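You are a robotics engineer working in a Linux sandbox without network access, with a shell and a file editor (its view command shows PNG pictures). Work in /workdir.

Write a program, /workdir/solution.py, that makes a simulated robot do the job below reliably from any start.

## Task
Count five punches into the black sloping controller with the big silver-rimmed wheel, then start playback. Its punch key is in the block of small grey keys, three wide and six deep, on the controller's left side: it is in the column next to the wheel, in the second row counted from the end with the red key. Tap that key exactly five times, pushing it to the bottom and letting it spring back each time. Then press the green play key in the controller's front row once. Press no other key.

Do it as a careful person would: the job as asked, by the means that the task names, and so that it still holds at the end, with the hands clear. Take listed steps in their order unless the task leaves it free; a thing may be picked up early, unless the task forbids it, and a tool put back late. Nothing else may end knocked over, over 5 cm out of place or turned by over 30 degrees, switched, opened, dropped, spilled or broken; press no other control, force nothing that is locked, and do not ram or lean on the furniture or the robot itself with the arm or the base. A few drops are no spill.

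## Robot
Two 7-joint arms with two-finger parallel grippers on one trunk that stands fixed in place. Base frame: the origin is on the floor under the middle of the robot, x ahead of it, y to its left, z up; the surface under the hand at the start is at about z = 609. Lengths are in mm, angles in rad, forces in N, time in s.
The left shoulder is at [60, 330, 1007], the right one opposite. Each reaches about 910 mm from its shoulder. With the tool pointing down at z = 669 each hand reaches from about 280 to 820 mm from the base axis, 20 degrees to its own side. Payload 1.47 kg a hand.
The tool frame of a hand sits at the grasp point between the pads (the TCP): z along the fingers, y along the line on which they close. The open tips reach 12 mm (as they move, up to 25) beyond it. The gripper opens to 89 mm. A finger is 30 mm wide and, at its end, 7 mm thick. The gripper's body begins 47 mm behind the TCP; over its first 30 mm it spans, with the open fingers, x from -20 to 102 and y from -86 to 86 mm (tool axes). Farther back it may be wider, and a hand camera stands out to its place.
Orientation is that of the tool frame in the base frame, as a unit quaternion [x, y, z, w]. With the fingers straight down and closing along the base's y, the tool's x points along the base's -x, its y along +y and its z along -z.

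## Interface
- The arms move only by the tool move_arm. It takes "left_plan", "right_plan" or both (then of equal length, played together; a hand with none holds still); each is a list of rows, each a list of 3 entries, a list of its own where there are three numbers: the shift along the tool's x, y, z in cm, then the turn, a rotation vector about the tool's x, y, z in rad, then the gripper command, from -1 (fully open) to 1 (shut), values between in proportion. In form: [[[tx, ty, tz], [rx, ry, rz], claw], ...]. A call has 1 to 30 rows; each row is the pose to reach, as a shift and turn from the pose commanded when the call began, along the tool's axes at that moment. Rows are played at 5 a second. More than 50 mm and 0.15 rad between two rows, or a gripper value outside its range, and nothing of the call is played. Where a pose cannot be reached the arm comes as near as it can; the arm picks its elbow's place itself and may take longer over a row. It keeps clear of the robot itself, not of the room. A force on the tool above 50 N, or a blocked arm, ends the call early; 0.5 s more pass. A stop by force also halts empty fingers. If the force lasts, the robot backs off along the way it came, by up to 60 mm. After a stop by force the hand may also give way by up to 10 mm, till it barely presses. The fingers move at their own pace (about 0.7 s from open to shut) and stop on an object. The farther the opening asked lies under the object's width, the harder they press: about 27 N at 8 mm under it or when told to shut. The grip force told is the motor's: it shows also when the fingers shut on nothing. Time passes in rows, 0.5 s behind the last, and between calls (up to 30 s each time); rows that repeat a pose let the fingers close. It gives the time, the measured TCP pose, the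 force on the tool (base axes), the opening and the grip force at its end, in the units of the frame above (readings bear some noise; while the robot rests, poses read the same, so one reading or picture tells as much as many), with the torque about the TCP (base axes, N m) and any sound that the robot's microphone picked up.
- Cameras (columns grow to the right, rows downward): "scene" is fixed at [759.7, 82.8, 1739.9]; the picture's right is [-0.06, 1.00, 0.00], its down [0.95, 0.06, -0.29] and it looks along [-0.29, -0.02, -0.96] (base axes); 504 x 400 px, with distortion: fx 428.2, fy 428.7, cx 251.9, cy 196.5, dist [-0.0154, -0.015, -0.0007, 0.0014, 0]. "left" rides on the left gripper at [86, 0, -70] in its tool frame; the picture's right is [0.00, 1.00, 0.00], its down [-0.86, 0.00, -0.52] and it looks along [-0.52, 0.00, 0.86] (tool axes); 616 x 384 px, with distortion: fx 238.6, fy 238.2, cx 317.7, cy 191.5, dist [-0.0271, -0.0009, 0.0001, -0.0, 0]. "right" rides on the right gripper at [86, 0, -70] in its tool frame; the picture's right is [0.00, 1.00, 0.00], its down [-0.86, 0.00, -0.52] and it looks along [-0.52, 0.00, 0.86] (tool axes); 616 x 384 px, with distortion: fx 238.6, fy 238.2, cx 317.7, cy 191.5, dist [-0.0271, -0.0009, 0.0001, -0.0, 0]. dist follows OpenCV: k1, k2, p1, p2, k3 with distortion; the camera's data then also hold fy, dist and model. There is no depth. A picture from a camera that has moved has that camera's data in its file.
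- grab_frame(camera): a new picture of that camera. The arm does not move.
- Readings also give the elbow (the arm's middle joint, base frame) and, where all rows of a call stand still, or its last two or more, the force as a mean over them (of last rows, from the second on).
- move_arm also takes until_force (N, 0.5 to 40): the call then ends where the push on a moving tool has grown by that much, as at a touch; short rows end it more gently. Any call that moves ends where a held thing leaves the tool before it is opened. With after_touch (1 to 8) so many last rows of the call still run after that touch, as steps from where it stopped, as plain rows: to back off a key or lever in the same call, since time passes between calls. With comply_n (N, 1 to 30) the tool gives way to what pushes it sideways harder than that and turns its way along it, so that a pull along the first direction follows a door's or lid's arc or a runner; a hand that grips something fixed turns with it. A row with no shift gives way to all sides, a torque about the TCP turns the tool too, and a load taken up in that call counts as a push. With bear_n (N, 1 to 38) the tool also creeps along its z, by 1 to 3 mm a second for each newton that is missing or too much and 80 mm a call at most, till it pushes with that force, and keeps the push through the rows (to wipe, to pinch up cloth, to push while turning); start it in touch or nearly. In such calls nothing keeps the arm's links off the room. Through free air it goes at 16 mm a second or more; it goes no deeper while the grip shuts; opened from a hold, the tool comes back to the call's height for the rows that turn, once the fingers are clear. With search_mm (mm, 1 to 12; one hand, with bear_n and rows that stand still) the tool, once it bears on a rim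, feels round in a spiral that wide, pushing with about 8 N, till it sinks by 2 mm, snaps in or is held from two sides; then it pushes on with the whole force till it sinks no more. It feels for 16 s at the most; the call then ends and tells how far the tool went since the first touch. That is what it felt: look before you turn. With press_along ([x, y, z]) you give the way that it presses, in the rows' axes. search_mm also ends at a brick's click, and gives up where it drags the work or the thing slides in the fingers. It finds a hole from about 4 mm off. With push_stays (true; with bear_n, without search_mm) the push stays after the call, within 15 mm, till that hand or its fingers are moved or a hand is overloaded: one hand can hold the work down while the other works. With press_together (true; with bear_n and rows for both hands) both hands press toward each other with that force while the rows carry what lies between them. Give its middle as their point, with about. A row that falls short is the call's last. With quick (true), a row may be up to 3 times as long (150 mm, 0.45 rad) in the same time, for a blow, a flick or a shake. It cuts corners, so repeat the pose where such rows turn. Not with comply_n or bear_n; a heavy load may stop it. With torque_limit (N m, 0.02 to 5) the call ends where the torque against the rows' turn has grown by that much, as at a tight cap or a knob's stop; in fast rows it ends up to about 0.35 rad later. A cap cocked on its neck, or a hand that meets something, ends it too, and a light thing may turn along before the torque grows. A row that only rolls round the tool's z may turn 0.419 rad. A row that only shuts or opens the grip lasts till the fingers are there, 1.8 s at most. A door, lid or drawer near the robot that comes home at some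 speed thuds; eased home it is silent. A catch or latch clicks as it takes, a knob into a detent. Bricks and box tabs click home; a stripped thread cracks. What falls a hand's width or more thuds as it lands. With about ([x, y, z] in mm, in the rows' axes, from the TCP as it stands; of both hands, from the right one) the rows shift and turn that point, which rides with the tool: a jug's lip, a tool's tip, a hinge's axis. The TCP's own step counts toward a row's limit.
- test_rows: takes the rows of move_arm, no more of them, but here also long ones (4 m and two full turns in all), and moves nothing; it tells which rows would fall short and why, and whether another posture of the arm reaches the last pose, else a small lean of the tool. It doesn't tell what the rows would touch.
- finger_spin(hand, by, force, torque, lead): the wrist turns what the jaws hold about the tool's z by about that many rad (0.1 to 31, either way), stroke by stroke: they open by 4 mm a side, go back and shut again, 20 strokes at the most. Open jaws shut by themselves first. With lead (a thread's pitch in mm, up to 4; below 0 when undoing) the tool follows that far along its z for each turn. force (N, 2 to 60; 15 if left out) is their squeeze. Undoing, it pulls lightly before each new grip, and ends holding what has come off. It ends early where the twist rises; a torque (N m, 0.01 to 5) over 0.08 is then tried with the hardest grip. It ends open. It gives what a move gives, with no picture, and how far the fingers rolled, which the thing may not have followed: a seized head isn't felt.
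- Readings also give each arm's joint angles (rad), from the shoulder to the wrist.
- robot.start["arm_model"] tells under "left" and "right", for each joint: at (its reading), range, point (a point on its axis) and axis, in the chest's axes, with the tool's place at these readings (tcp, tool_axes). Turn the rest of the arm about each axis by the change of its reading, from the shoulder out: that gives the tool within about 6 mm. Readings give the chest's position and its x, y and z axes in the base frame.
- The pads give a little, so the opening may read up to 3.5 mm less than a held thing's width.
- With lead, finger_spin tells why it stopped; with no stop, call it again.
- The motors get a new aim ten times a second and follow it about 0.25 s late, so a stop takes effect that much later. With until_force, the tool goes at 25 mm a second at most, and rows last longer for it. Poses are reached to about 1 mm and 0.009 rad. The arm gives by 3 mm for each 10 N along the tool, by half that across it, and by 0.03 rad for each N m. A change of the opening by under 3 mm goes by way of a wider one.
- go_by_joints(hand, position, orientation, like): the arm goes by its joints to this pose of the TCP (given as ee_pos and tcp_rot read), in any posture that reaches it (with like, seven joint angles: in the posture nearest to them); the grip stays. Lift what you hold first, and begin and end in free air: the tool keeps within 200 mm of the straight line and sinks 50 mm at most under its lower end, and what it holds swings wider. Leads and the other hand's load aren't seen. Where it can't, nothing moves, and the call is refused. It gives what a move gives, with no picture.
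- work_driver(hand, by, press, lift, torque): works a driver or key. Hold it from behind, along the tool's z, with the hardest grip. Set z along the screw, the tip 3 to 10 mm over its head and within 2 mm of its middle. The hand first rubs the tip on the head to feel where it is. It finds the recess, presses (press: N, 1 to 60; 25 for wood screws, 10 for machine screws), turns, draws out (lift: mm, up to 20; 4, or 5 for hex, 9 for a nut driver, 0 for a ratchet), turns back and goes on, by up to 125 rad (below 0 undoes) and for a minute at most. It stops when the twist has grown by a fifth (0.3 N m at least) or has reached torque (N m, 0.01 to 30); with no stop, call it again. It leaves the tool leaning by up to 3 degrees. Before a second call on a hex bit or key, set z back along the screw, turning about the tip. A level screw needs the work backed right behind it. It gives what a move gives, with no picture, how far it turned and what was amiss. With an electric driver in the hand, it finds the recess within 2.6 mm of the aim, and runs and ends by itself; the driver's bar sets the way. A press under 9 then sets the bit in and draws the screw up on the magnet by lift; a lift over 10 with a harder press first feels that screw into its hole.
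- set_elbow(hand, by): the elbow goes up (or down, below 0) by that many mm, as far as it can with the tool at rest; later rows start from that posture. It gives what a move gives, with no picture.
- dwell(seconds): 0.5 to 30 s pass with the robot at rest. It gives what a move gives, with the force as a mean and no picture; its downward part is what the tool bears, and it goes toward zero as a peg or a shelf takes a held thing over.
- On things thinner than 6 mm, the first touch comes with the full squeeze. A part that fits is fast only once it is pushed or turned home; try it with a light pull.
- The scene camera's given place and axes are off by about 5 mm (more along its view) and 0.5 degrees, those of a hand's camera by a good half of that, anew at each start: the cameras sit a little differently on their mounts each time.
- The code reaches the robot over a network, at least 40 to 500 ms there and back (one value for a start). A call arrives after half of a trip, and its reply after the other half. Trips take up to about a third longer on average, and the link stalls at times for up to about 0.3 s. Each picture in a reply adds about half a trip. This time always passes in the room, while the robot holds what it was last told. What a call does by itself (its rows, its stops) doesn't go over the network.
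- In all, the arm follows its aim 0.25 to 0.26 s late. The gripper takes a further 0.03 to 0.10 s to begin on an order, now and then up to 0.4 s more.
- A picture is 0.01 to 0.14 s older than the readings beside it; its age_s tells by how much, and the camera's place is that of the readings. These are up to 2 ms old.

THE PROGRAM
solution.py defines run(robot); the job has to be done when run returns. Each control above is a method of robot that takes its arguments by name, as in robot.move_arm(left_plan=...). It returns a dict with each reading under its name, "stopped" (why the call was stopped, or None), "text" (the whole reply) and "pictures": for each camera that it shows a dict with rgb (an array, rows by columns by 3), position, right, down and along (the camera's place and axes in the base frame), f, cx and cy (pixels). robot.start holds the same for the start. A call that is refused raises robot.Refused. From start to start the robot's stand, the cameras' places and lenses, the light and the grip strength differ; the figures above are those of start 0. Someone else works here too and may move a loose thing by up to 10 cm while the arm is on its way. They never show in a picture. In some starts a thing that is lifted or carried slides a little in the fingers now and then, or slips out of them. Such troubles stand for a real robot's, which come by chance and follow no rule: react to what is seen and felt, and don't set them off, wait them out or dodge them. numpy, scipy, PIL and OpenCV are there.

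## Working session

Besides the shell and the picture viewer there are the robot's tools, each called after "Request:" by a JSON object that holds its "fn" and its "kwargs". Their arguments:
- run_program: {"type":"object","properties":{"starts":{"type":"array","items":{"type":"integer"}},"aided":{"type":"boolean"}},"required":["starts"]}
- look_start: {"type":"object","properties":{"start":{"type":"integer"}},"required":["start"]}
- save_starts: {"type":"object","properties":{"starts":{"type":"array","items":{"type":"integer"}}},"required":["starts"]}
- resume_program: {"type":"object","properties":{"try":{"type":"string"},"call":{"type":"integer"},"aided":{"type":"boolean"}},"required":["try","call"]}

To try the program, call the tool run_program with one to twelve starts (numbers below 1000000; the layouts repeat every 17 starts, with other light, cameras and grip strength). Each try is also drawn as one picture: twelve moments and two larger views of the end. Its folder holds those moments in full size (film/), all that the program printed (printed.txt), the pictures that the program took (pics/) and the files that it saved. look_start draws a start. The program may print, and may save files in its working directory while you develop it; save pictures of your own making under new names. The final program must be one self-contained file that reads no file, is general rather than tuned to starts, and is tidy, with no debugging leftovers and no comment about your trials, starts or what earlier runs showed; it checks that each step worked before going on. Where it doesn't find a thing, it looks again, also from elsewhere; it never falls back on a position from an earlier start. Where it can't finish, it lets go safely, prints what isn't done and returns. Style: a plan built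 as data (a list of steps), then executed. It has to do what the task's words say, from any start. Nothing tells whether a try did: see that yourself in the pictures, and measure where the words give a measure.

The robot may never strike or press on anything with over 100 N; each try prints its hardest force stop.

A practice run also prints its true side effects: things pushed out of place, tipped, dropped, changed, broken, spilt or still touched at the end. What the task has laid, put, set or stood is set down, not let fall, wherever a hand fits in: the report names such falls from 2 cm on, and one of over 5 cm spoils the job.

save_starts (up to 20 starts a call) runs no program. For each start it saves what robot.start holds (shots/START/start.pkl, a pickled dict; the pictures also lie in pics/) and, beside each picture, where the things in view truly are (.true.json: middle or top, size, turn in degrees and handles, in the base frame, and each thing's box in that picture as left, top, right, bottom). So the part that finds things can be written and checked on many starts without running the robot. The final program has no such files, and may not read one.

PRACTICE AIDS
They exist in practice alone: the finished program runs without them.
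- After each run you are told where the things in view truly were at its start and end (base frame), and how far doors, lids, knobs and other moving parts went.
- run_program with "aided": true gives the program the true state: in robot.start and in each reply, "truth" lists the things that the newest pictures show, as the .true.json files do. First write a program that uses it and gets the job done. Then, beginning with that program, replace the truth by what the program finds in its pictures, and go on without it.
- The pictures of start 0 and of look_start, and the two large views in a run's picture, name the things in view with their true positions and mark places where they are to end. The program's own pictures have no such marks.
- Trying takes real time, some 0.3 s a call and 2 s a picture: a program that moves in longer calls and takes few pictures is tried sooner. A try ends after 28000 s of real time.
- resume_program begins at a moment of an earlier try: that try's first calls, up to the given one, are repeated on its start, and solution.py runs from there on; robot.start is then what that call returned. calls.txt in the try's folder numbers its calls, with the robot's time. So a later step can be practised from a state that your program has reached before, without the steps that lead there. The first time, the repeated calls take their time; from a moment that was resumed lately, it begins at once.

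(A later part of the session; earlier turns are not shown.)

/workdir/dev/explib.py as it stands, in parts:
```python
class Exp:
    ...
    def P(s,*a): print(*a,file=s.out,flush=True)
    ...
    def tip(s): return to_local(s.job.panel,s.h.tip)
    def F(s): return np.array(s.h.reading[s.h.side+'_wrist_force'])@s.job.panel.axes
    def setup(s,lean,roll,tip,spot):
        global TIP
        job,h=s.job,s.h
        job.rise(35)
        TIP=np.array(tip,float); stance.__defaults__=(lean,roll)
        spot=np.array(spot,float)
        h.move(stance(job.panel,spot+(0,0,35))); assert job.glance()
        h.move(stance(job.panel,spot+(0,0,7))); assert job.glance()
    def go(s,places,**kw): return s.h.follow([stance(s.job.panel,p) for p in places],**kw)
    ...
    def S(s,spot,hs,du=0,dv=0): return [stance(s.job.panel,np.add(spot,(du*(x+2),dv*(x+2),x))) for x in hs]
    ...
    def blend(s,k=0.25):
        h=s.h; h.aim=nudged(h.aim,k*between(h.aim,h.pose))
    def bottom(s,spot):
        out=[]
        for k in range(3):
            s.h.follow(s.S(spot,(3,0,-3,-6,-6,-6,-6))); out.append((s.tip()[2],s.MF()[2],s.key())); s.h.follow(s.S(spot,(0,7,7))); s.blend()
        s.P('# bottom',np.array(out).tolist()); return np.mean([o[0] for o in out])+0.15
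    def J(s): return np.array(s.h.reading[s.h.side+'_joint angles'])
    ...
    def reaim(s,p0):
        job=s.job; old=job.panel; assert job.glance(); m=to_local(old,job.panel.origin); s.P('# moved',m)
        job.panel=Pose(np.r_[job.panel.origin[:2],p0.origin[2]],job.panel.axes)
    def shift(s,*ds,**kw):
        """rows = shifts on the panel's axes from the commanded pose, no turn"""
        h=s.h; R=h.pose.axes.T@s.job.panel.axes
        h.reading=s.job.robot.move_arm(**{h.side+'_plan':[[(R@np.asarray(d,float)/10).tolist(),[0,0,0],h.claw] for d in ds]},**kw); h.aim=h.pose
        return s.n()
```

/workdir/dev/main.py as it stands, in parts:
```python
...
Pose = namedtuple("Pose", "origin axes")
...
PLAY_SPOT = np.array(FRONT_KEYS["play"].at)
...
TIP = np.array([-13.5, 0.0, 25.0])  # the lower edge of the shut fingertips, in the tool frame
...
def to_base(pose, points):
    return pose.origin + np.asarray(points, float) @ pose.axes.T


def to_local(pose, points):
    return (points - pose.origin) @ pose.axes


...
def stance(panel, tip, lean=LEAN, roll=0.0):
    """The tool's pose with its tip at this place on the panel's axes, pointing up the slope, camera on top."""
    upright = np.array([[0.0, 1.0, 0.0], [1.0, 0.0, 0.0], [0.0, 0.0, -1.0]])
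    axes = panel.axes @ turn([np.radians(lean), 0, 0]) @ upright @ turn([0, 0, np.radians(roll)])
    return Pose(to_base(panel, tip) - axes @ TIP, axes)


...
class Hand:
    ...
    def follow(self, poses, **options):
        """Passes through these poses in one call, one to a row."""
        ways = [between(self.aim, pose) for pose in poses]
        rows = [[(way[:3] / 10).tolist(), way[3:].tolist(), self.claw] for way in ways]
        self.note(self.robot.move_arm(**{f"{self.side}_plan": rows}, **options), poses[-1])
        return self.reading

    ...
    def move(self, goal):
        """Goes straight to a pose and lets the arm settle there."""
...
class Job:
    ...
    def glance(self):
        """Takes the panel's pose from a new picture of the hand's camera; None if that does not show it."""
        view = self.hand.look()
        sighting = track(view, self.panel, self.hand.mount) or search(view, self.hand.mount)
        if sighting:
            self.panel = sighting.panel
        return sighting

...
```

```bash
cd /workdir; python - <<'EOF'
import numpy as np,glob
np.set_printoptions(precision=2,suppress=True,linewidth=220)
for d in sorted(glob.glob('runs/028_*')):
    a=np.loadtxt(d+'/exp.txt'); dq=a[:,18:25]
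    print(d,'bot',a[:,6:9].mean(0),a[:,6:9].std(0),'F',a[:,9:12].mean(0),a[:,9:12].std(0),'top err',(a[:,14]-a[:,1]).mean(),(a[:,14]-a[:,1]).std())
    for i in np.flatnonzero((a[:,3]>1)|(a[:,5]>0)): print('  ',i,a[i,:6],'bot',a[i,6:9],'F',a[i,9:12],'from',a[i,12:15],dq[i].astype(int),a[i,25:27])
    print('  ',[l[8:-1] for l in open(d+'/exp.txt') if l.startswith('# moved')])
EOF
```

```text
runs/028_start0 bot [ 0.26  0.31 -0.4 ] [0.71 0.84 0.32] F [-0.32 -0.23  3.85] [0.91 1.   1.08] top err 0.12312499999999993 0.6392439659561626
   6 [ 3.69  8.   35.    2.    0.    0.  ] bot [ 0.09  0.75 -0.28] F [0.7 0.3 3.5] from [1.96 3.65 7.75] [  5  12  -5  17   0 -28  12] [-0.2  -0.33]
   30 [ 3.21  8.   15.    3.    0.    0.  ] bot [ 1.01 -0.09 -0.06] F [0.5 0.9 2.3] from [-0.03  0.83  7.83] [ -5  19   0  -9   2 -10  10] [-0.02 -0.08]
   37 [ 3.16  8.   15.    2.    0.    0.  ] bot [ 1.91 -0.85 -0.1 ] F [-0.6 -0.7  3.8] from [0.52 1.42 8.6 ] [ -2  21  -3  -5   2 -12  14] [ 0.08 -0.22]
   133 [ 4.21  8.   25.    3.    0.    1.  ] bot [ 0.85 -0.56  0.1 ] F [0.5 0.8 1.2] from [0.63 2.59 8.25] [ -2  13   2   2   3 -13   6] [-0.07 -0.3 ]
   134 [ 4.1  8.  25.   2.   0.   1. ] bot [-0.67  0.6  -0.25] F [ 0.6 -0.2  0.7] from [-1.06  0.78  8.7 ] [-10  23   3 -18   3  -7   6] [ 0.04 -0.16]
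   157 [ 3.91  8.   15.    2.    0.    1.  ] bot [-0.28 -1.85  0.18] F [0.8 1.4 2. ] from [0.82 0.06 7.99] [ -4  15  -1  -1   2 -11   7] [-0.06 -0.05]
   ['[ 0.2  0.7 -0.2]', '[-0.1  0.1  0.1]', '[ 0.3  1.  -0. ]', '[-0.1  0.9 -0.2]', '[0.4 0.5 0. ]', '[ 0.4  2.6 -1.1]', '[ 0.8  1.9 -0.5]', '[ 0.   1.3 -0.3]', '[ 0.5  1.3 -0.5]', '[ 0.2  1.4 -0.2]', '[ 0.4  2.2 -0.9]', '[ 0.4  1.8 -0.5]', '[ 0.7  2.  -0.7]', '[ 0.2  1.9 -0.4]', '[ 0.2  3.2 -0.7]', '[ 0.5  2.3 -0.7]', '[ 0.1  3.1 -0.7]', '[ 0.8  4.7 -1.3]', '[ 0.6  3.9 -1.1]', '[ 0.6  2.1 -0.7]', '[ 0.1  3.6 -1.1]', '[ 0.6  3.  -1.1]']
runs/028_start1 bot [ 0.15  0.32 -0.3 ] [0.52 0.63 0.3 ] F [-0.62 -0.42  4.21] [0.84 0.93 1.  ] top err 0.012916666666666585 0.4876290783531634
   133 [ 4.37  8.   25.    2.    0.    1.  ] bot [-0.16  0.15  0.43] F [ 0.8 -0.7  1.4] from [2.62 1.78 8.33] [ -3  13   1   8   3 -19   4] [-0.31 -0.25]
   ['[ 0.2  1.3 -0.3]', '[-0.1  0.8 -0.3]', '[ 0.2  0.5 -0.5]', '[ 0.2  0.3 -0.3]', '[-0.2  0.6 -0.4]', '[ 0.5  0.  -1.1]', '[ 0.2  0.5 -0.2]', '[ 0.   0.6 -0.2]', '[-0.1  1.9 -0.6]', '[ 0.9  2.6 -1.4]', '[ 0.5  3.  -1.2]', '[ 0.4  0.9 -0.5]', '[ 0.7  2.5 -1.3]', '[ 0.9  2.7 -1.2]', '[ 0.2  1.3 -0.8]', '[ 0.8  2.2 -0.7]', '[ 0.2  2.2 -0.9]', '[ 0.9  3.3 -1.3]', '[ 0.7  3.  -1.1]', '[ 0.6  2.6 -1. ]', '[ 0.3  2.3 -0.7]', '[ 0.5  2.3 -1. ]', '[ 0.8  1.8 -0.7]', '[ 1.6  3.1 -1.1]']
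runs/028_start2 bot [ 0.17  0.18 -0.55] [0.9  1.08 0.34] F [-0.25 -0.18  3.88] [1.03 1.07 1.05] top err 0.002559523809523768 0.6563780460329693
   8 [ 3.58  3.7  35.    2.    0.    0.  ] bot [-0.37 -1.02 -0.05] F [-0.1  1.1  4. ] from [0.33 0.92 2.72] [  5   2   5  14   5 -16  -1] [-0.16 -0.26]
   63 [ 3.96  3.7  35.    3.    0.    0.  ] bot [-0.67 -2.97 -2.05] F [-0.2 -0.7  2.8] from [ 0.23 -0.1   3.2 ] [  3   5   7  10   5 -16   0] [-0.2 -0.3]
   87 [ 2.62  3.7  15.    2.    0.    0.  ] bot [ 0.03 -0.41 -0.8 ] F [ 0.  -0.9  3.5] from [1.82 1.01 3.97] [  2   4   9  11   5 -20  -4] [-0.33 -0.14]
   106 [ 2.59  5.5  15.    2.    0.    0.  ] bot [-1.25 -0.72 -0.54] F [-0.3 -0.4  2.1] from [-0.42 -0.19  4.56] [-6  7  5 -2  2 -9  2] [-0.08 -0.11]
   137 [ 3.36  3.7  35.    2.    0.    0.  ] bot [ 0.38  0.36 -0.26] F [-2.2 -0.7  4.9] from [-0.68  1.65  3.24] [ 0 10  1 -3  0 -8  9] [ 0.08 -0.34]
   146 [ 3.12  3.7  35.    2.    0.    0.  ] bot [ 1.42 -0.16 -0.35] F [-0.6  0.   3.6] from [0.25 0.79 2.65] [-2  5  5 -2  3 -9  5] [ 0.12 -0.15]
   ['[ 0.1  0.8 -0.5]', '[ 0.1  1.1 -0.5]', '[ 0.2  1.2 -0.5]', '[ 0.2  3.3 -1.2]', '[ 0.2  0.8 -0.4]', '[ 0.2  1.3 -0.9]', '[-0.1  2.1 -1. ]', '[ 0.5  3.2 -1.5]', '[ 0.2  2.3 -0.8]', '[-0.   2.3 -1.2]', '[ 0.   2.2 -0.7]', '[ 0.4  1.9 -1. ]', '[ 0.2  2.4 -0.9]', '[ 0.1  2.9 -1.1]', '[ 0.3  1.6 -0.5]', '[ 0.3  2.2 -0.9]', '[ 0.2  2.3 -1. ]', '[ 0.1  2.6 -1. ]', '[-0.4  2.7 -1.3]', '[ 0.3  1.7 -1. ]', '[ 0.2  2.1 -0.9]']
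```

```bash
cd /workdir; grep -H "^# bottom" runs/02[2-8]*/exp.txt | python -c "
import sys,ast,numpy as np
for l in sys.stdin:
    n,r=l.split('# bottom '); a=np.array(ast.literal_eval(r)); print(n[5:15],a[:,0].mean().round(2),a[:,1].mean().round(1),end=' | ')
"; echo
cat > dev/exp19.py <<'EOF'

def run(robot):
    e=Exp(robot); z=np.zeros(3); h=e.h; job=e.job
    e.rng=np.random.default_rng(int(abs(job.panel.origin[1])*1000))
    e.setup(35.,-35.,(-15,-7,25),z)
    for k in range(4): h.follow(e.S(z,(10,7,7))); e.blend(0.4)
    b=e.bottom(z); p0=job.panel
    e.P('# q',e.J().round(2).tolist())
    def rows(*places):
        h.follow([stance(job.panel,p) for p in places]); return e.n()
    for k in range(40):
        for i in range(8):
            top=e.rng.uniform(4.,7.); depth=e.rng.uniform(2.5,4.2); lift=15.
            sd=e.rng.uniform((-0.3,-0.2),(0.2,0.3)); su=np.array((.25,.25))
            ready=np.array((*(-sd*(top-0.5)),b+top))
            rows(ready+(0,0,3),ready,ready); e.blend(0.4); q0=e.J(); t0=e.tip(); c0=to_local(job.panel,to_base(h.aim,TIP))
            way=(top+depth)*np.r_[sd,-1]; aim=h.aim
            nd=e.shift(way); t=e.tip(); f=e.F(); st=bool(h.reading['stopped']); q1=e.J()
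            up=(lift+depth)*np.r_[su,1]
            nu=e.shift(up); st+=bool(h.reading['stopped'])
            if not st: h.aim=Pose(aim.origin+job.panel.axes@(way+up),aim.axes); e.blend(0.3)
            e.P(f'{depth:.2f} {top:.2f} {lift} {nd} {nu} {int(st)}',*np.round(t-(0,0,b),2),*np.round(f,1),*np.round(t0-(0,0,b),2),*np.round(c0-(0,0,b),2),*np.round((q1-q0)*1000).astype(int),*sd.round(3),*su.round(3))
        rows(*[(0,0,b+9)]*2); e.reaim(p0)
        if np.linalg.norm(job.panel.origin-p0.origin)>45: break
    e.P('# q',e.J().round(2).tolist())
EOF
cat dev/main.py dev/explib.py dev/exp19.py > solution.py
cat > dev/an19.py <<'EOF'
import sys,glob,numpy as np
np.set_printoptions(precision=2,suppress=True,linewidth=220)
A=[]
for d in sorted(sum((glob.glob(g) for g in sys.argv[1:]),[])):
    a=np.loadtxt(d+'/exp.txt'); A.append(a)
    print(d,'n',len(a),'down multi',(a[:,3]>1).sum(),'zero',(a[:,3]==0).sum(),'up',(a[:,4]>0).sum(),'stops',a[:,5].sum(),'bot',a[:,6:9].mean(0),a[:,6:9].std(0),'toperr',(a[:,14]-a[:,1]).std().round(2))
    for i in np.flatnonzero((a[:,3]!=1)|(a[:,4]>0)|(a[:,5]>0)): print('  ',i,a[i,:6],'bot',a[i,6:9],'F',a[i,9:12],'from',a[i,12:15],a[i,18:25].astype(int),a[i,25:27])
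a=np.vstack(A); bad=a[:,3]>1
def tab(name,x,n=5):
    E=np.quantile(x,np.linspace(0,1,n+1)); E[-1]+=1e-6
    print(name,*[f"[{lo:.2f}] {bad[m].sum()}/{m.sum()}" for lo,hi in zip(E,E[1:]) for m in [(x>=lo)&(x<hi)]])
tab('top',a[:,14]); tab('depth',a[:,0]); tab('su',a[:,25]); tab('sv',a[:,26])
EOF
```

```text
022_start0 -3.15 4.5 | 022_start1 -2.62 5.5 | 022_start2 -2.91 4.7 | 023_start2 -2.64 4.2 | 024_start0 -3.38 4.4 | 024_start1 -3.09 4.2 | 024_start2 -2.84 3.9 | 025_start0 -3.01 4.0 | 025_start1 -2.54 5.0 | 025_start2 -2.96 3.8 | 026_start0 -3.06 4.8 | 026_start1 -2.34 4.9 | 026_start2 -3.13 4.0 | 027_start0 -3.08 4.6 | 027_start1 -2.43 5.0 | 027_start2 -2.98 3.3 | 028_start0 -3.08 4.4 | 028_start1 -2.45 5.7 | 028_start2 -3.1 3.5 | 
```

Request:
{"fn": "run_program", "kwargs": {"starts": [0,1,2], "aided": true}}

```text
start 0: the program ran to its end; ended at 555 s after 469 calls; force stops 1, the hardest at 50 N; side effects: none; picture: runs/029_start0/film.png
truly, at the start (base frame, mm): play key middle [781.0, -9.0, 847.0], slid to -0.0 (shut 0.0, open 2.0); space key middle [670.0, -230.0, 789.0], slid to -0.0 (shut 0.0, open 2.0); alt key middle [671.0, -159.0, 789.0], slid to -0.0 (shut 0.0, open 2.0); meta key middle [671.0, -133.0, 789.0], slid to -0.0 (shut 0.0, open 2.0); alt key middle [669.0, -300.0, 789.0], slid to -0.0 (shut 0.0, open 2.0); letter b key middle [690.0, -221.0, 791.0], slid to -0.0 (shut 0.0, open 2.0); letter v key middle [690.0, -203.0, 791.0], slid to -0.0 (shut 0.0, open 2.0); letter n key middle [690.0, -240.0, 791.0], slid to -0.0 (shut 0.0, open 2.0); letter c key middle [690.0, -184.0, 791.0], slid to -0.0 (shut 0.0, open 2.0); letter m key middle [689.0, -259.0, 791.0], slid to -0.0 (shut 0.0, open 2.0);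 ctrl key middle [671.0, -107.0, 789.0], slid to -0.0 (shut 0.0, open 2.0); menu key middle [669.0, -326.0, 789.0], slid to -0.0 (shut 0.0, open 2.0); letter x key middle [690.0, -165.0, 791.0], slid to -0.0 (shut 0.0, open 2.0); comma key middle [689.0, -278.0, 791.0], slid to -0.0 (shut 0.0, open 2.0); letter z key middle [691.0, -146.0, 791.0], slid to -0.0 (shut 0.0, open 2.0); full stop key middle [689.0, -297.0, 791.0], slid to -0.0 (shut 0.0, open 2.0)
truly, at the end (base frame, mm): play key middle [822.0, -3.0, 847.0], slid to -0.0 (shut 0.0, open 2.0); nudge key middle [858.0, 41.0, 861.0], slid to -0.0 (shut 0.0, open 2.0); replace key middle [843.0, 39.0, 856.0], slid to -0.0 (shut 0.0, open 2.0); write key middle [873.0, 42.0, 867.0], slid to -0.0 (shut 0.0, open 2.0); trim key middle [857.0, 57.0, 861.0], slid to -0.0 (shut 0.0, open 2.0); drop key middle [842.0, 55.0, 856.0], slid to -0.0 (shut 0.0, open 2.0); read key middle [872.0, 58.0, 867.0], slid to -0.0 (shut 0.0, open 2.0); solo key middle [890.0, 28.0, 872.0], slid to -0.0 (shut 0.0, open 2.0); controller mute key middle [888.0, 44.0, 872.0], slid to -0.0 (shut 0.0, open 2.0); stop key middle [819.0, 22.0, 847.0], slid to -0.0 (shut 0.0, open 2.0); record key middle [817.0, 48.0, 847.0], slid to -0.0 (shut 0.0, open 2.0); arm key middle [887.0, 59.0, 872.0], slid to -0.0 (shut 0.0, open 2.0); bars key middle [905.0, 29.0, 877.0], slid to -0.0 (shut 0.0, open 2.0); jog wheel middle [873.0, -25.0, 870.0], turned to -0.0 degrees (shut 0.0, open 360.0); click key middle [903.0, 45.0, 877.0], slid to -0.0 (shut 0.0, open 2.0); loop key middle [902.0, 61.0, 877.0], slid to -0.0 (shut 0.0, open 2.0)
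truly, parts that move: play key slides from 0 (shut) to 2 (open) mm: -0 at the start, -0 to -0 on the way, -0 at the end; space key slides from 0 (shut) to 2 (open) mm: -0 at the start, -0 to -0 on the way, -0 at the end; alt key slides from 0 (shut) to 2 (open) mm: -0 at the start, -0 to -0 on the way, -0 at the end; meta key slides from 0 (shut) to 2 (open) mm: -0 at the start, -0 to -0 on the way, -0 at the end; letter b key slides from 0 (shut) to 2 (open) mm: -0 at the start, -0 to -0 on the way, -0 at the end; letter v key slides from 0 (shut) to 2 (open) mm: -0 at the start, -0 to -0 on the way, -0 at the end; letter n key slides from 0 (shut) to 2 (open) mm: -0 at the start, -0 to -0 on the way, -0 at the end; letter c key slides from 0 (shut) to 2 (open) mm: -0 at the start, -0 to -0 on the way, -0 at the end

start 1: the program ran to its end; ended at 544 s after 573 calls; force stops 0; side effects: none; picture: runs/029_start1/film.png
truly, at the start (base frame, mm): play key middle [731.0, -9.0, 847.0], slid to -0.0 (shut 0.0, open 2.0); alt key middle [621.0, -159.0, 789.0], slid to -0.0 (shut 0.0, open 2.0); meta key middle [621.0, -133.0, 789.0], slid to -0.0 (shut 0.0, open 2.0); ctrl key middle [621.0, -107.0, 789.0], slid to -0.0 (shut 0.0, open 2.0); space key middle [620.0, -230.0, 789.0], slid to -0.0 (shut 0.0, open 2.0); letter x key middle [640.0, -165.0, 791.0], slid to -0.0 (shut 0.0, open 2.0); letter z key middle [641.0, -146.0, 791.0], slid to -0.0 (shut 0.0, open 2.0); letter c key middle [640.0, -184.0, 791.0], slid to -0.0 (shut 0.0, open 2.0); shift key middle [641.0, -115.0, 791.0], slid to -0.0 (shut 0.0, open 2.0); letter v key middle [640.0, -203.0, 791.0], slid to -0.0 (shut 0.0, open 2.0); letter b key middle [640.0,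 -221.0, 791.0], slid to -0.0 (shut 0.0, open 2.0); letter s key middle [659.0, -156.0, 793.0], slid to -0.0 (shut 0.0, open 2.0); letter n key middle [640.0, -240.0, 791.0], slid to -0.0 (shut 0.0, open 2.0); letter d key middle [658.0, -175.0, 793.0], slid to -0.0 (shut 0.0, open 2.0); letter a key middle [659.0, -137.0, 793.0], slid to -0.0 (shut 0.0, open 2.0); letter f key middle [658.0, -193.0, 793.0], slid to -0.0 (shut 0.0, open 2.0)
truly, at the end (base frame, mm): play key middle [772.0, -2.0, 847.0], slid to -0.0 (shut 0.0, open 2.0); nudge key middle [808.0, 42.0, 861.0], slid to -0.0 (shut 0.0, open 2.0); replace key middle [793.0, 40.0, 856.0], slid to -0.0 (shut 0.0, open 2.0); write key middle [823.0, 44.0, 867.0], slid to -0.0 (shut 0.0, open 2.0); trim key middle [806.0, 58.0, 861.0], slid to -0.0 (shut 0.0, open 2.0); drop key middle [791.0, 56.0, 856.0], slid to -0.0 (shut 0.0, open 2.0); read key middle [821.0, 60.0, 867.0], slid to -0.0 (shut 0.0, open 2.0); solo key middle [840.0, 30.0, 872.0], slid to -0.0 (shut 0.0, open 2.0); controller mute key middle [838.0, 46.0, 872.0], slid to -0.0 (shut 0.0, open 2.0); stop key middle [769.0, 23.0, 847.0], slid to -0.0 (shut 0.0, open 2.0); arm key middle [836.0, 62.0, 872.0], slid to -0.0 (shut 0.0, open 2.0); record key middle [766.0, 48.0, 847.0], slid to -0.0 (shut 0.0, open 2.0); bars key middle [855.0, 32.0, 877.0], slid to -0.0 (shut 0.0, open 2.0); click key middle [853.0, 47.0, 877.0], slid to -0.0 (shut 0.0, open 2.0); jog wheel middle [824.0, -23.0, 870.0], turned to -0.0 degrees (shut 0.0, open 360.0); loop key middle [851.0, 63.0, 877.0], slid to -0.0 (shut 0.0, open 2.0)
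truly, parts that move: play key slides from 0 (shut) to 2 (open) mm: -0 at the start, -0 to -0 on the way, -0 at the end; alt key slides from 0 (shut) to 2 (open) mm: -0 at the start, -0 to -0 on the way, -0 at the end; meta key slides from 0 (shut) to 2 (open) mm: -0 at the start, -0 to -0 on the way, -0 at the end; ctrl key slides from 0 (shut) to 2 (open) mm: -0 at the start, -0 to -0 on the way, -0 at the end; space key slides from 0 (shut) to 2 (open) mm: -0 at the start, -0 to -0 on the way, -0 at the end; letter x key slides from 0 (shut) to 2 (open) mm: -0 at the start, -0 to -0 on the way, -0 at the end; letter z key slides from 0 (shut) to 2 (open) mm: -0 at the start, -0 to -0 on the way, -0 at the end; letter c key slides from 0 (shut) to 2 (open) mm: -0 at the start, -0 to -0 on the way, -0 at the end

start 2: the program ran to its end; ended at 505 s after 521 calls; force stops 0; side effects: none; picture: runs/029_start2/film.png
truly, at the start (base frame, mm): punch key middle [763.0, -24.0, 861.0], slid to -0.0 (shut 0.0, open 2.0); play key middle [731.0, -59.0, 847.0], slid to -0.0 (shut 0.0, open 2.0); trackpad middle [635.0, 149.0, 784.0], turned -87.0 degrees; c two piano key middle [488.0, 103.0, 670.0], turned to -0.0 degrees (shut 0.0, open 3.0); c sharp two piano key middle [523.0, 91.0, 678.0], turned to -0.0 degrees (shut 0.0, open 3.0); synth power switch middle [613.0, 160.0, 702.0], turned to 14.0 degrees (shut -14.0, open 14.0); d two piano key middle [487.0, 78.0, 670.0], turned to -0.0 degrees (shut 0.0, open 3.0); d sharp two piano key middle [523.0, 64.0, 678.0], turned to -0.0 degrees (shut 0.0, open 3.0); e two piano key middle [488.0, 52.0, 670.0], turned to -0.0 degrees (shut 0.0, open 3.0); record key middle [717.0, -10.0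, 847.0], slid to -0.0 (shut 0.0, open 2.0); f two piano key middle [487.0, 33.0, 670.0], turned to -0.0 degrees (shut 0.0, open 3.0); drop key middle [740.0, 2.0, 856.0], slid to -0.0 (shut 0.0, open 2.0); f sharp two piano key middle [523.0, 22.0, 678.0], turned to -0.0 degrees (shut 0.0, open 3.0); pitch wheel middle [616.0, 101.0, 685.0], turned to 0.0 degrees (shut -35.0, open 35.0); trim key middle [755.0, 6.0, 861.0], slid to -0.0 (shut 0.0, open 2.0); g two piano key middle [486.0, 8.0, 670.0], turned to -0.0 degrees (shut 0.0, open 3.0)
truly, at the end (base frame, mm): play key middle [773.0, -47.0, 847.0], slid to -0.0 (shut 0.0, open 2.0); nudge key middle [809.0, -4.0, 861.0], slid to -0.0 (shut 0.0, open 2.0); replace key middle [794.0, -5.0, 856.0], slid to -0.0 (shut 0.0, open 2.0); touch key middle [826.0, -18.0, 867.0], slid to -0.0 (shut 0.0, open 2.0); write key middle [824.0, -2.0, 867.0], slid to -0.0 (shut 0.0, open 2.0); trim key middle [808.0, 12.0, 861.0], slid to -0.0 (shut 0.0, open 2.0); drop key middle [793.0, 11.0, 856.0], slid to -0.0 (shut 0.0, open 2.0); read key middle [823.0, 14.0, 867.0], slid to -0.0 (shut 0.0, open 2.0); solo key middle [841.0, -17.0, 872.0], slid to -0.0 (shut 0.0, open 2.0); controller mute key middle [839.0, -1.0, 872.0], slid to -0.0 (shut 0.0, open 2.0); stop key middle [770.0, -22.0, 847.0], slid to -0.0 (shut 0.0, open 2.0); record key middle [768.0, 3.0, 847.0], slid to -0.0 (shut 0.0, open 2.0); arm key middle [838.0, 15.0, 872.0], slid to -0.0 (shut 0.0, open 2.0); bars key middle [856.0, -15.0, 877.0], slid to -0.0 (shut 0.0, open 2.0); click key middle [854.0, 1.0, 877.0], slid to -0.0 (shut 0.0, open 2.0); jog wheel middle [824.0, -69.0, 870.0], turned to -0.0 degrees (shut 0.0, open 360.0)
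truly, parts that move: punch key slides from 0 (shut) to 2 (open) mm: -0 at the start, -0 to 1.5 on the way, -0 at the end; play key slides from 0 (shut) to 2 (open) mm: -0 at the start, -0 to -0 on the way, -0 at the end; c two piano key turns from 0 (shut) to 3 (open) degrees: -0 at the start, -0 to -0 on the way, -0 at the end; c sharp two piano key turns from 0 (shut) to 3 (open) degrees: -0 at the start, -0 to -0 on the way, -0 at the end; synth power switch turns from -14 (shut) to 14 (open) degrees: 14 at the start, 14 to 14 on the way, 14 at the end; d two piano key turns from 0 (shut) to 3 (open) degrees: -0 at the start, -0 to -0 on the way, -0 at the end; d sharp two piano key turns from 0 (shut) to 3 (open) degrees: -0 at the start, -0 to -0 on the way, -0 at the end; e two piano key turns from 0 (shut) to 3 (open) degrees: -0 at the start, -0 to -0 on the way, -0 at the end
```

```bash
cd /workdir; python dev/an19.py 'runs/029_*'
```

```text
runs/029_start0 n 136 down multi 3 zero 0 up 0 stops 1.0 bot [ 0.55  0.68 -0.13] [0.58 0.74 0.37] toperr 0.55
   22 [ 4.16  6.23 15.    4.    0.    1.  ] bot [ 1.41 -0.27  0.22] F [0.4 0.2 1.7] from [ 2.47 -1.45  6.42] [ -9  12   2  -6   3 -10   3] [-0.29  0.2 ]
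   54 [ 2.63  5.59 15.    3.    0.    0.  ] bot [ 0.27  0.45 -0.87] F [-0.  -0.5  3. ] from [-0.55 -0.03  6.46] [-12  21   3 -21   4  -2   5] [-0.01  0.07]
   55 [ 4.04  6.12 15.    2.    0.    0.  ] bot [-0.01 -1.73 -2.03] F [-2.2 -1.7  4.9] from [0.86 0.59 5.82] [  0  15  -4   2   2 -12  11] [-0.06 -0.15]
runs/029_start1 n 168 down multi 0 zero 0 up 0 stops 0.0 bot [ 0.38  0.76 -0.49] [0.53 0.58 0.31] toperr 0.38
runs/029_start2 n 152 down multi 3 zero 0 up 0 stops 0.0 bot [ 0.37  0.76 -0.51] [0.79 0.81 0.35] toperr 0.73
   133 [ 3.09  4.16 15.    2.    0.    0.  ] bot [-0.67  1.9  -0.68] F [0.9 0.6 3.5] from [ 0.53 -1.29  3.9 ] [-17  10   6 -17   0  -7   0] [-0.2  0.3]
   138 [ 3.09  5.18 15.    2.    0.    0.  ] bot [ 0.67  1.74 -0.57] F [ 0.7 -0.5  4.5] from [ 2.   -1.48  3.47] [-17   9   5 -16   2  -7   2] [-0.15  0.29]
   142 [ 3.64  5.6  15.    2.    0.    0.  ] bot [ 0.04 -0.5  -0.34] F [0.6 0.2 2.3] from [1.29 1.36 6.51] [ -2   9  10   7   6 -19   0] [-0.28 -0.19]
top [2.99] 2/91 [4.63] 0/91 [5.48] 1/92 [6.11] 3/87 [6.64] 0/95
depth [2.50] 1/91 [2.86] 2/91 [3.14] 0/90 [3.52] 1/92 [3.81] 2/92
su [-0.30] 2/90 [-0.21] 2/92 [-0.10] 2/90 [0.01] 0/92 [0.10] 0/92
sv [-0.20] 2/91 [-0.10] 0/91 [-0.01] 1/92 [0.08] 0/89 [0.18] 3/93
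```

```bash
cd /workdir; cat > dev/exp20.py <<'EOF'

def run(robot):
    e=Exp(robot); z=np.zeros(3); h=e.h; job=e.job
    m=robot.start['arm_model']['left']; e.P('# range',np.round(m['range'],2).tolist())
    for name,spot,us,vs in (('punch',z,np.arange(-7,7.1,1.),np.arange(-5,7.1,0.75)),('play',PLAY_SPOT,(-10,-8,0,8,10),np.arange(-6,8.1,1.))):
        e.setup(35.,-35.,(-15,-7,25),spot)
        for axis,vals in ((0,us),(1,vs)):
            out=[]
            for i,x in enumerate(vals):
                d=np.array((0,1.,0)); d[axis]=x
                e.go([spot+d+(0,0,k) for k in (8,5,5)]); e.blend(0.4)
                if i%4==0: job.glance()
                e.go([spot+d+(0,0,k) for k in (1,-2.5,-5.5)]); t=e.tip()-spot; n=e.n()
                e.go([spot+d+(0,0,10)]); e.blend(0.3)
                out.append(f'{t[axis]:.1f}:{t[2]:.1f}'+('' if n==1 else f'({n})'))
            e.P(name,'uv'[axis],*out)
        e.P('# q',e.J().round(2).tolist(),h.reading['left_elbow'])
EOF
cat dev/main.py dev/explib.py dev/exp20.py > solution.py
```

```text
(no output)
```

Request:
{"fn": "run_program", "kwargs": {"starts": [3,4,5], "aided": true}}

```text
start 3: the program ran to its end; ended at 227 s after 193 calls; force stops 0; side effects: ctl rewind was pressed out of turn; picture: runs/030_start3/film.png
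truly, at the start (base frame, mm): play key middle [781.0, -9.0, 847.0], slid to -0.0 (shut 0.0, open 2.0)
truly, at the end (base frame, mm): punch key middle [814.0, 25.0, 861.0], slid to -0.0 (shut 0.0, open 2.0); play key middle [781.0, -9.0, 847.0], slid to -0.0 (shut 0.0, open 2.0); stop key middle [774.0, 15.0, 847.0], slid to -0.0 (shut 0.0, open 2.0); controller shift key middle [799.0, 21.0, 856.0], slid to -0.0 (shut 0.0, open 2.0); rewind key middle [789.0, -34.0, 847.0], slid to -0.0 (shut 0.0, open 2.0); replace key middle [795.0, 36.0, 856.0], slid to -0.0 (shut 0.0, open 2.0); record key middle [767.0, 40.0, 847.0], slid to -0.0 (shut 0.0, open 2.0); nudge key middle [809.0, 41.0, 861.0], slid to -0.0 (shut 0.0, open 2.0); jog wheel middle [837.0, -21.0, 870.0], turned to -0.0 degrees (shut 0.0, open 360.0); forward key middle [796.0, -58.0, 847.0], slid to -0.0 (shut 0.0, open 2.0); touch key middle [828.0, 29.0, 867.0], slid to -0.0 (shut 0.0, open 2.0); drop key middle [790.0, 52.0, 856.0], slid to -0.0 (shut 0.0, open 2.0); write key middle [824.0, 45.0, 867.0], slid to -0.0 (shut 0.0, open 2.0); trim key middle [805.0, 56.0, 861.0], slid to -0.0 (shut 0.0, open 2.0); solo key middle [843.0, 34.0, 872.0], slid to -0.0 (shut 0.0, open 2.0); read key middle [819.0, 60.0, 867.0], slid to -0.0 (shut 0.0, open 2.0)
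truly, parts that move: play key slides from 0 (shut) to 2 (open) mm: -0 at the start, -0 to 1.5 on the way, -0 at the end; stop key slides from 0 (shut) to 2 (open) mm: -0 at the start, -0 to -0 on the way, -0 at the end; rewind key slides from 0 (shut) to 2 (open) mm: -0 at the start, -0 to 1.3 on the way, -0 at the end; record key slides from 0 (shut) to 2 (open) mm: -0 at the start, -0 to -0 on the way, -0 at the end; forward key slides from 0 (shut) to 2 (open) mm: -0 at the start, -0 to -0 on the way, -0 at the end; jog wheel turns from 0 (shut) to 360 (open) degrees: -0 at the start, -0 to -0 on the way, -0 at the end; track fader slides from 0 (shut) to 96 (open) mm: 76.8 at the start, 76.8 to 76.8 on the way, 76.8 at the end; backtick key slides from 0 (shut) to 2 (open) mm: -0 at the start, -0 to -0 on the way, -0 at the end

start 4: the program ran to its end; ended at 226 s after 193 calls; force stops 0; side effects: ctl rewind was pressed out of turn; picture: runs/030_start4/film.png
truly, at the start (base frame, mm): punch key middle [764.0, 25.0, 861.0], slid to -0.0 (shut 0.0, open 2.0); play key middle [731.0, -9.0, 847.0], slid to -0.0 (shut 0.0, open 2.0); alt key middle [621.0, -159.0, 789.0], slid to -0.0 (shut 0.0, open 2.0); meta key middle [621.0, -133.0, 789.0], slid to -0.0 (shut 0.0, open 2.0); ctrl key middle [621.0, -107.0, 789.0], slid to -0.0 (shut 0.0, open 2.0); trackpad middle [635.0, 199.0, 784.0], turned -87.0 degrees; space key middle [620.0, -230.0, 789.0], slid to -0.0 (shut 0.0, open 2.0); letter z key middle [641.0, -146.0, 791.0], slid to -0.0 (shut 0.0, open 2.0); letter x key middle [640.0, -165.0, 791.0], slid to -0.0 (shut 0.0, open 2.0); shift key middle [641.0, -115.0, 791.0], slid to -0.0 (shut 0.0, open 2.0); letter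 c key middle [640.0, -184.0, 791.0], slid to -0.0 (shut 0.0, open 2.0); letter v key middle [640.0, -203.0, 791.0], slid to -0.0 (shut 0.0, open 2.0); letter b key middle [640.0, -221.0, 791.0], slid to -0.0 (shut 0.0, open 2.0); letter n key middle [640.0, -240.0, 791.0], slid to -0.0 (shut 0.0, open 2.0); letter s key middle [659.0, -156.0, 793.0], slid to -0.0 (shut 0.0, open 2.0); letter a key middle [659.0, -137.0, 793.0], slid to -0.0 (shut 0.0, open 2.0)
truly, at the end (base frame, mm): punch key middle [763.0, 25.0, 861.0], slid to -0.0 (shut 0.0, open 2.0); play key middle [731.0, -10.0, 847.0], slid to -0.0 (shut 0.0, open 2.0); stop key middle [724.0, 14.0, 847.0], slid to -0.0 (shut 0.0, open 2.0); controller shift key middle [749.0, 20.0, 856.0], slid to -0.0 (shut 0.0, open 2.0); rewind key middle [739.0, -35.0, 847.0], slid to -0.0 (shut 0.0, open 2.0); replace key middle [744.0, 36.0, 856.0], slid to -0.0 (shut 0.0, open 2.0); record key middle [716.0, 39.0, 847.0], slid to -0.0 (shut 0.0, open 2.0); nudge key middle [758.0, 40.0, 861.0], slid to -0.0 (shut 0.0, open 2.0); jog wheel middle [786.0, -22.0, 870.0], turned to -0.0 degrees (shut 0.0, open 360.0); touch key middle [777.0, 29.0, 867.0], slid to -0.0 (shut 0.0, open 2.0); drop key middle [739.0, 51.0, 856.0], slid to -0.0 (shut 0.0, open 2.0); forward key middle [746.0, -59.0, 847.0], slid to -0.0 (shut 0.0, open 2.0); write key middle [773.0, 44.0, 867.0], slid to -0.0 (shut 0.0, open 2.0); trim key middle [754.0, 55.0, 861.0], slid to -0.0 (shut 0.0, open 2.0); solo key middle [792.0, 33.0, 872.0], slid to -0.0 (shut 0.0, open 2.0); read key middle [768.0, 60.0, 867.0], slid to -0.0 (shut 0.0, open 2.0)
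truly, parts that move: punch key slides from 0 (shut) to 2 (open) mm: -0 at the start, -0 to 1.5 on the way, -0 at the end; play key slides from 0 (shut) to 2 (open) mm: -0 at the start, -0 to 1.5 on the way, -0 at the end; alt key slides from 0 (shut) to 2 (open) mm: -0 at the start, -0 to -0 on the way, -0 at the end; meta key slides from 0 (shut) to 2 (open) mm: -0 at the start, -0 to -0 on the way, -0 at the end; ctrl key slides from 0 (shut) to 2 (open) mm: -0 at the start, -0 to -0 on the way, -0 at the end; space key slides from 0 (shut) to 2 (open) mm: -0 at the start, -0 to -0 on the way, -0 at the end; letter z key slides from 0 (shut) to 2 (open) mm: -0 at the start, -0 to -0 on the way, -0 at the end; letter x key slides from 0 (shut) to 2 (open) mm: -0 at the start, -0 to -0 on the way, -0 at the end

start 5: the program ran to its end; ended at 242 s after 193 calls; force stops 0; side effects: none; picture: runs/030_start5/film.png
truly, at the start (base frame, mm): play key middle [731.0, -59.0, 847.0], slid to -0.0 (shut 0.0, open 2.0); alt key middle [620.0, -209.0, 789.0], slid to -0.0 (shut 0.0, open 2.0); space key middle [620.0, -280.0, 789.0], slid to -0.0 (shut 0.0, open 2.0); meta key middle [621.0, -183.0, 789.0], slid to -0.0 (shut 0.0, open 2.0); ctrl key middle [621.0, -157.0, 789.0], slid to -0.0 (shut 0.0, open 2.0); letter c key middle [640.0, -234.0, 791.0], slid to -0.0 (shut 0.0, open 2.0); letter v key middle [640.0, -253.0, 791.0], slid to -0.0 (shut 0.0, open 2.0); letter x key middle [640.0, -215.0, 791.0], slid to -0.0 (shut 0.0, open 2.0); letter b key middle [640.0, -271.0, 791.0], slid to -0.0 (shut 0.0, open 2.0); letter z key middle [641.0, -196.0, 791.0], slid to -0.0 (shut 0.0, open 2.0); letter n key middle [640.0, -290.0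, 791.0], slid to -0.0 (shut 0.0, open 2.0); alt key middle [619.0, -350.0, 789.0], slid to -0.0 (shut 0.0, open 2.0); letter m key middle [639.0, -309.0, 791.0], slid to -0.0 (shut 0.0, open 2.0); shift key middle [641.0, -165.0, 791.0], slid to -0.0 (shut 0.0, open 2.0); comma key middle [639.0, -328.0, 791.0], slid to -0.0 (shut 0.0, open 2.0); letter f key middle [658.0, -243.0, 793.0], slid to -0.0 (shut 0.0, open 2.0)
truly, at the end (base frame, mm): punch key middle [763.0, -25.0, 861.0], slid to -0.0 (shut 0.0, open 2.0); play key middle [731.0, -60.0, 847.0], slid to -0.0 (shut 0.0, open 2.0); stop key middle [724.0, -35.0, 847.0], slid to -0.0 (shut 0.0, open 2.0); controller shift key middle [749.0, -30.0, 856.0], slid to -0.0 (shut 0.0, open 2.0); rewind key middle [738.0, -84.0, 847.0], slid to -0.0 (shut 0.0, open 2.0); replace key middle [744.0, -14.0, 856.0], slid to -0.0 (shut 0.0, open 2.0); record key middle [716.0, -11.0, 847.0], slid to -0.0 (shut 0.0, open 2.0); nudge key middle [759.0, -10.0, 861.0], slid to -0.0 (shut 0.0, open 2.0); jog wheel middle [786.0, -72.0, 870.0], turned to -0.0 degrees (shut 0.0, open 360.0); forward key middle [745.0, -109.0, 847.0], slid to -0.0 (shut 0.0, open 2.0); touch key middle [778.0, -21.0, 867.0], slid to -0.0 (shut 0.0, open 2.0); drop key middle [739.0, 1.0, 856.0], slid to -0.0 (shut 0.0, open 2.0); write key middle [773.0, -6.0, 867.0], slid to -0.0 (shut 0.0, open 2.0); trim key middle [754.0, 5.0, 861.0], slid to -0.0 (shut 0.0, open 2.0); solo key middle [792.0, -17.0, 872.0], slid to -0.0 (shut 0.0, open 2.0); read key middle [768.0, 10.0, 867.0], slid to -0.0 (shut 0.0, open 2.0)
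truly, parts that move: play key slides from 0 (shut) to 2 (open) mm: -0 at the start, -0 to 1.5 on the way, -0 at the end; alt key slides from 0 (shut) to 2 (open) mm: -0 at the start, -0 to -0 on the way, -0 at the end; space key slides from 0 (shut) to 2 (open) mm: -0 at the start, -0 to -0 on the way, -0 at the end; meta key slides from 0 (shut) to 2 (open) mm: -0 at the start, -0 to -0 on the way, -0 at the end; ctrl key slides from 0 (shut) to 2 (open) mm: -0 at the start, -0 to -0 on the way, -0 at the end; letter c key slides from 0 (shut) to 2 (open) mm: -0 at the start, -0 to -0 on the way, -0 at the end; letter v key slides from 0 (shut) to 2 (open) mm: -0 at the start, -0 to -0 on the way, -0 at the end; letter x key slides from 0 (shut) to 2 (open) mm: -0 at the start, -0 to -0 on the way, -0 at the end
```

```bash
cd /workdir; cat runs/030_*/exp.txt
```

```text
# range [[-3.05, 3.05], [-2.02, 2.06], [-3.05, 3.05], [-0.05, 3.16], [-3.05, 3.05], [-1.66, 3.11], [-3.05, 3.05]]
punch u -7.1:-2.8 -5.3:-2.3 -4.7:-2.5 -2.9:-2.4 -2.7:-2.3 -1.9:-2.9 -1.3:-2.4 -0.3:-2.6(3) 1.3:-2.6(2) 2.6:-2.8 2.7:-2.5 5.0:-3.1 6.0:-3.3 6.8:-3.3(0) 7.4:-3.3(0)
punch v -4.6:-3.0 -3.2:-2.7 -2.6:-2.9 -2.2:-2.7 -1.6:-2.3 -1.3:-2.4 -0.4:-2.6 0.0:-2.4(2) 1.9:-2.3 2.1:-2.4 3.2:-2.5(2) 4.6:-3.3 4.3:-3.3 5.9:-3.5(0) 5.8:-3.5(0) 5.8:-3.3(0) 6.9:-3.4(0)
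# q [1.13, 1.35, -1.21, 1.19, 0.69, 0.47, 1.28] [229.6, 89.5, 1054.1]
play u -10.4:-2.3 -8.2:-2.0 0.2:-2.2 8.2:-2.4 11.1:-3.1(2)
play v -5.7:-2.3 -4.5:-2.3 -3.5:-2.3 -2.0:-2.1 -1.3:-2.4(2) -0.5:-2.3(2) 0.9:-2.4(2) 1.6:-2.6 2.7:-2.1 3.7:-2.4 4.1:-2.4 6.1:-2.9 6.8:-2.9 7.1:-2.7(0) 8.2:-2.7(0)
# q [1.23, 1.38, -1.25, 1.24, 0.69, 0.49, 1.35] [201.0, 68.9, 1046.4]
# range [[-3.05, 3.05], [-2.02, 2.06], [-3.05, 3.05], [-0.05, 3.16], [-3.05, 3.05], [-1.66, 3.11], [-3.05, 3.05]]
punch u -7.6:-3.5 -5.7:-3.4 -5.8:-3.5 -5.0:-2.8 -2.4:-2.9 -0.9:-2.9 -0.6:-2.8 0.1:-3.2 1.6:-2.9(2) 2.9:-2.9(2) 4.2:-3.1 5.2:-3.7 5.5:-3.3(2) 6.7:-3.4(0) 7.3:-3.5(0)
punch v -4.9:-3.2(2) -3.9:-2.9 -2.4:-2.9 -2.1:-2.8 -1.3:-3.0 0.1:-2.9(2) 0.1:-3.3 0.3:-2.8 1.2:-2.9 1.7:-2.8 2.3:-2.9 4.5:-3.5 5.4:-3.5 5.7:-3.4(0) 6.1:-3.5(0) 6.6:-3.5(0) 6.8:-3.3(0)
# q [1.18, 1.02, -0.95, 1.5, -0.06, 0.3, 1.74] [200.7, 101.4, 1132.9]
play u -9.1:-2.4 -7.5:-2.5 1.1:-2.5 8.4:-2.4 10.9:-3.4(2)
play v -4.9:-2.2 -4.4:-2.2 -3.9:-2.4(3) -2.9:-2.4 -1.4:-2.5 -0.6:-2.2 -0.1:-2.4 1.3:-2.5 2.4:-2.6 3.5:-2.8 4.2:-2.4 5.6:-3.1 6.4:-3.4 6.9:-3.2(0) 7.5:-3.1(0)
# q [1.28, 1.04, -0.98, 1.53, -0.06, 0.34, 1.81] [177.0, 82.6, 1128.5]
# range [[-3.05, 3.05], [-2.02, 2.06], [-3.05, 3.05], [-0.05, 3.16], [-3.05, 3.05], [-1.66, 3.11], [-3.05, 3.05]]
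punch u -7.0:-3.5 -5.0:-2.5(2) -4.6:-3.0(2) -3.9:-2.8 -3.0:-2.6 -1.0:-2.8 -0.8:-3.0 0.6:-2.8 2.1:-3.1(2) 2.1:-3.0(2) 3.7:-3.0(2) 5.5:-3.5 6.0:-3.8 6.6:-3.9 7.6:-3.8(0)
punch v -4.8:-2.9 -4.1:-2.9 -2.8:-2.9 -2.7:-2.8 -1.8:-3.1 -1.3:-2.9 -0.3:-2.8 0.2:-2.7 2.0:-2.7 2.0:-2.7 2.7:-2.5(2) 4.0:-2.8(3) 4.8:-3.7 5.3:-3.6(0) 6.0:-3.6(0) 6.4:-3.4(0) 7.4:-3.4(0)
# q [1.16, 1.09, -0.92, 1.32, -0.06, 0.43, 1.78] [207.1, 96.9, 1115.7]
play u -9.2:-2.5 -7.1:-2.2 0.8:-2.3(2) 10.0:-3.1(2) 10.8:-3.3(2)
play v -5.3:-2.3 -4.1:-2.5(2) -2.6:-2.6 -2.7:-2.5 -1.6:-2.4 -0.3:-2.3 0.6:-2.6 0.9:-2.5 2.7:-2.8(2) 4.0:-2.5 4.7:-3.0 7.2:-3.1 7.2:-3.3(0) 7.0:-2.9(0) 7.5:-3.0(0)
# q [1.26, 1.12, -0.96, 1.34, -0.05, 0.47, 1.85] [184.6, 78.3, 1107.5]
```

```bash
cd /workdir; cat > dev/exp21.py <<'EOF'

def run(robot):
    e=Exp(robot); z=np.zeros(3); h=e.h; job=e.job
    e.setup(35.,-35.,(-15,-7,25),z)
    def block(tag):
        h.aim=h.pose; h.move(stance(job.panel,(0,0,60))); q=e.J(); el=np.array(h.reading['left_elbow']); D=[]; Q=[]
        for k in range(24):
            d=np.array((0,0,(-1)**k*-9.))+e.rng.uniform(-.5,.5,3); t0=e.tip(); q0=e.J(); e.shift(d); D.append((e.tip()-t0-d)*(-1)**k); Q.append((e.J()-q0)*1000*(-1)**k)
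        e.P(tag,'q',q.round(2).tolist(),'el',el,'->',np.array(h.reading['left_elbow']),'err',np.mean(D,0).round(2).tolist(),np.std(D,0).round(2).tolist(),'dq',np.mean(Q,0),np.std(Q,0))
    block('as is')
    for by in (40,40,40,40):
        h.reading=robot.set_elbow(hand='left',by=by); block(f'+{by}')
    e.P(h.reading['text'][-300:])
EOF
cat dev/main.py dev/explib.py dev/exp21.py > solution.py
```

```text
(no output)
```

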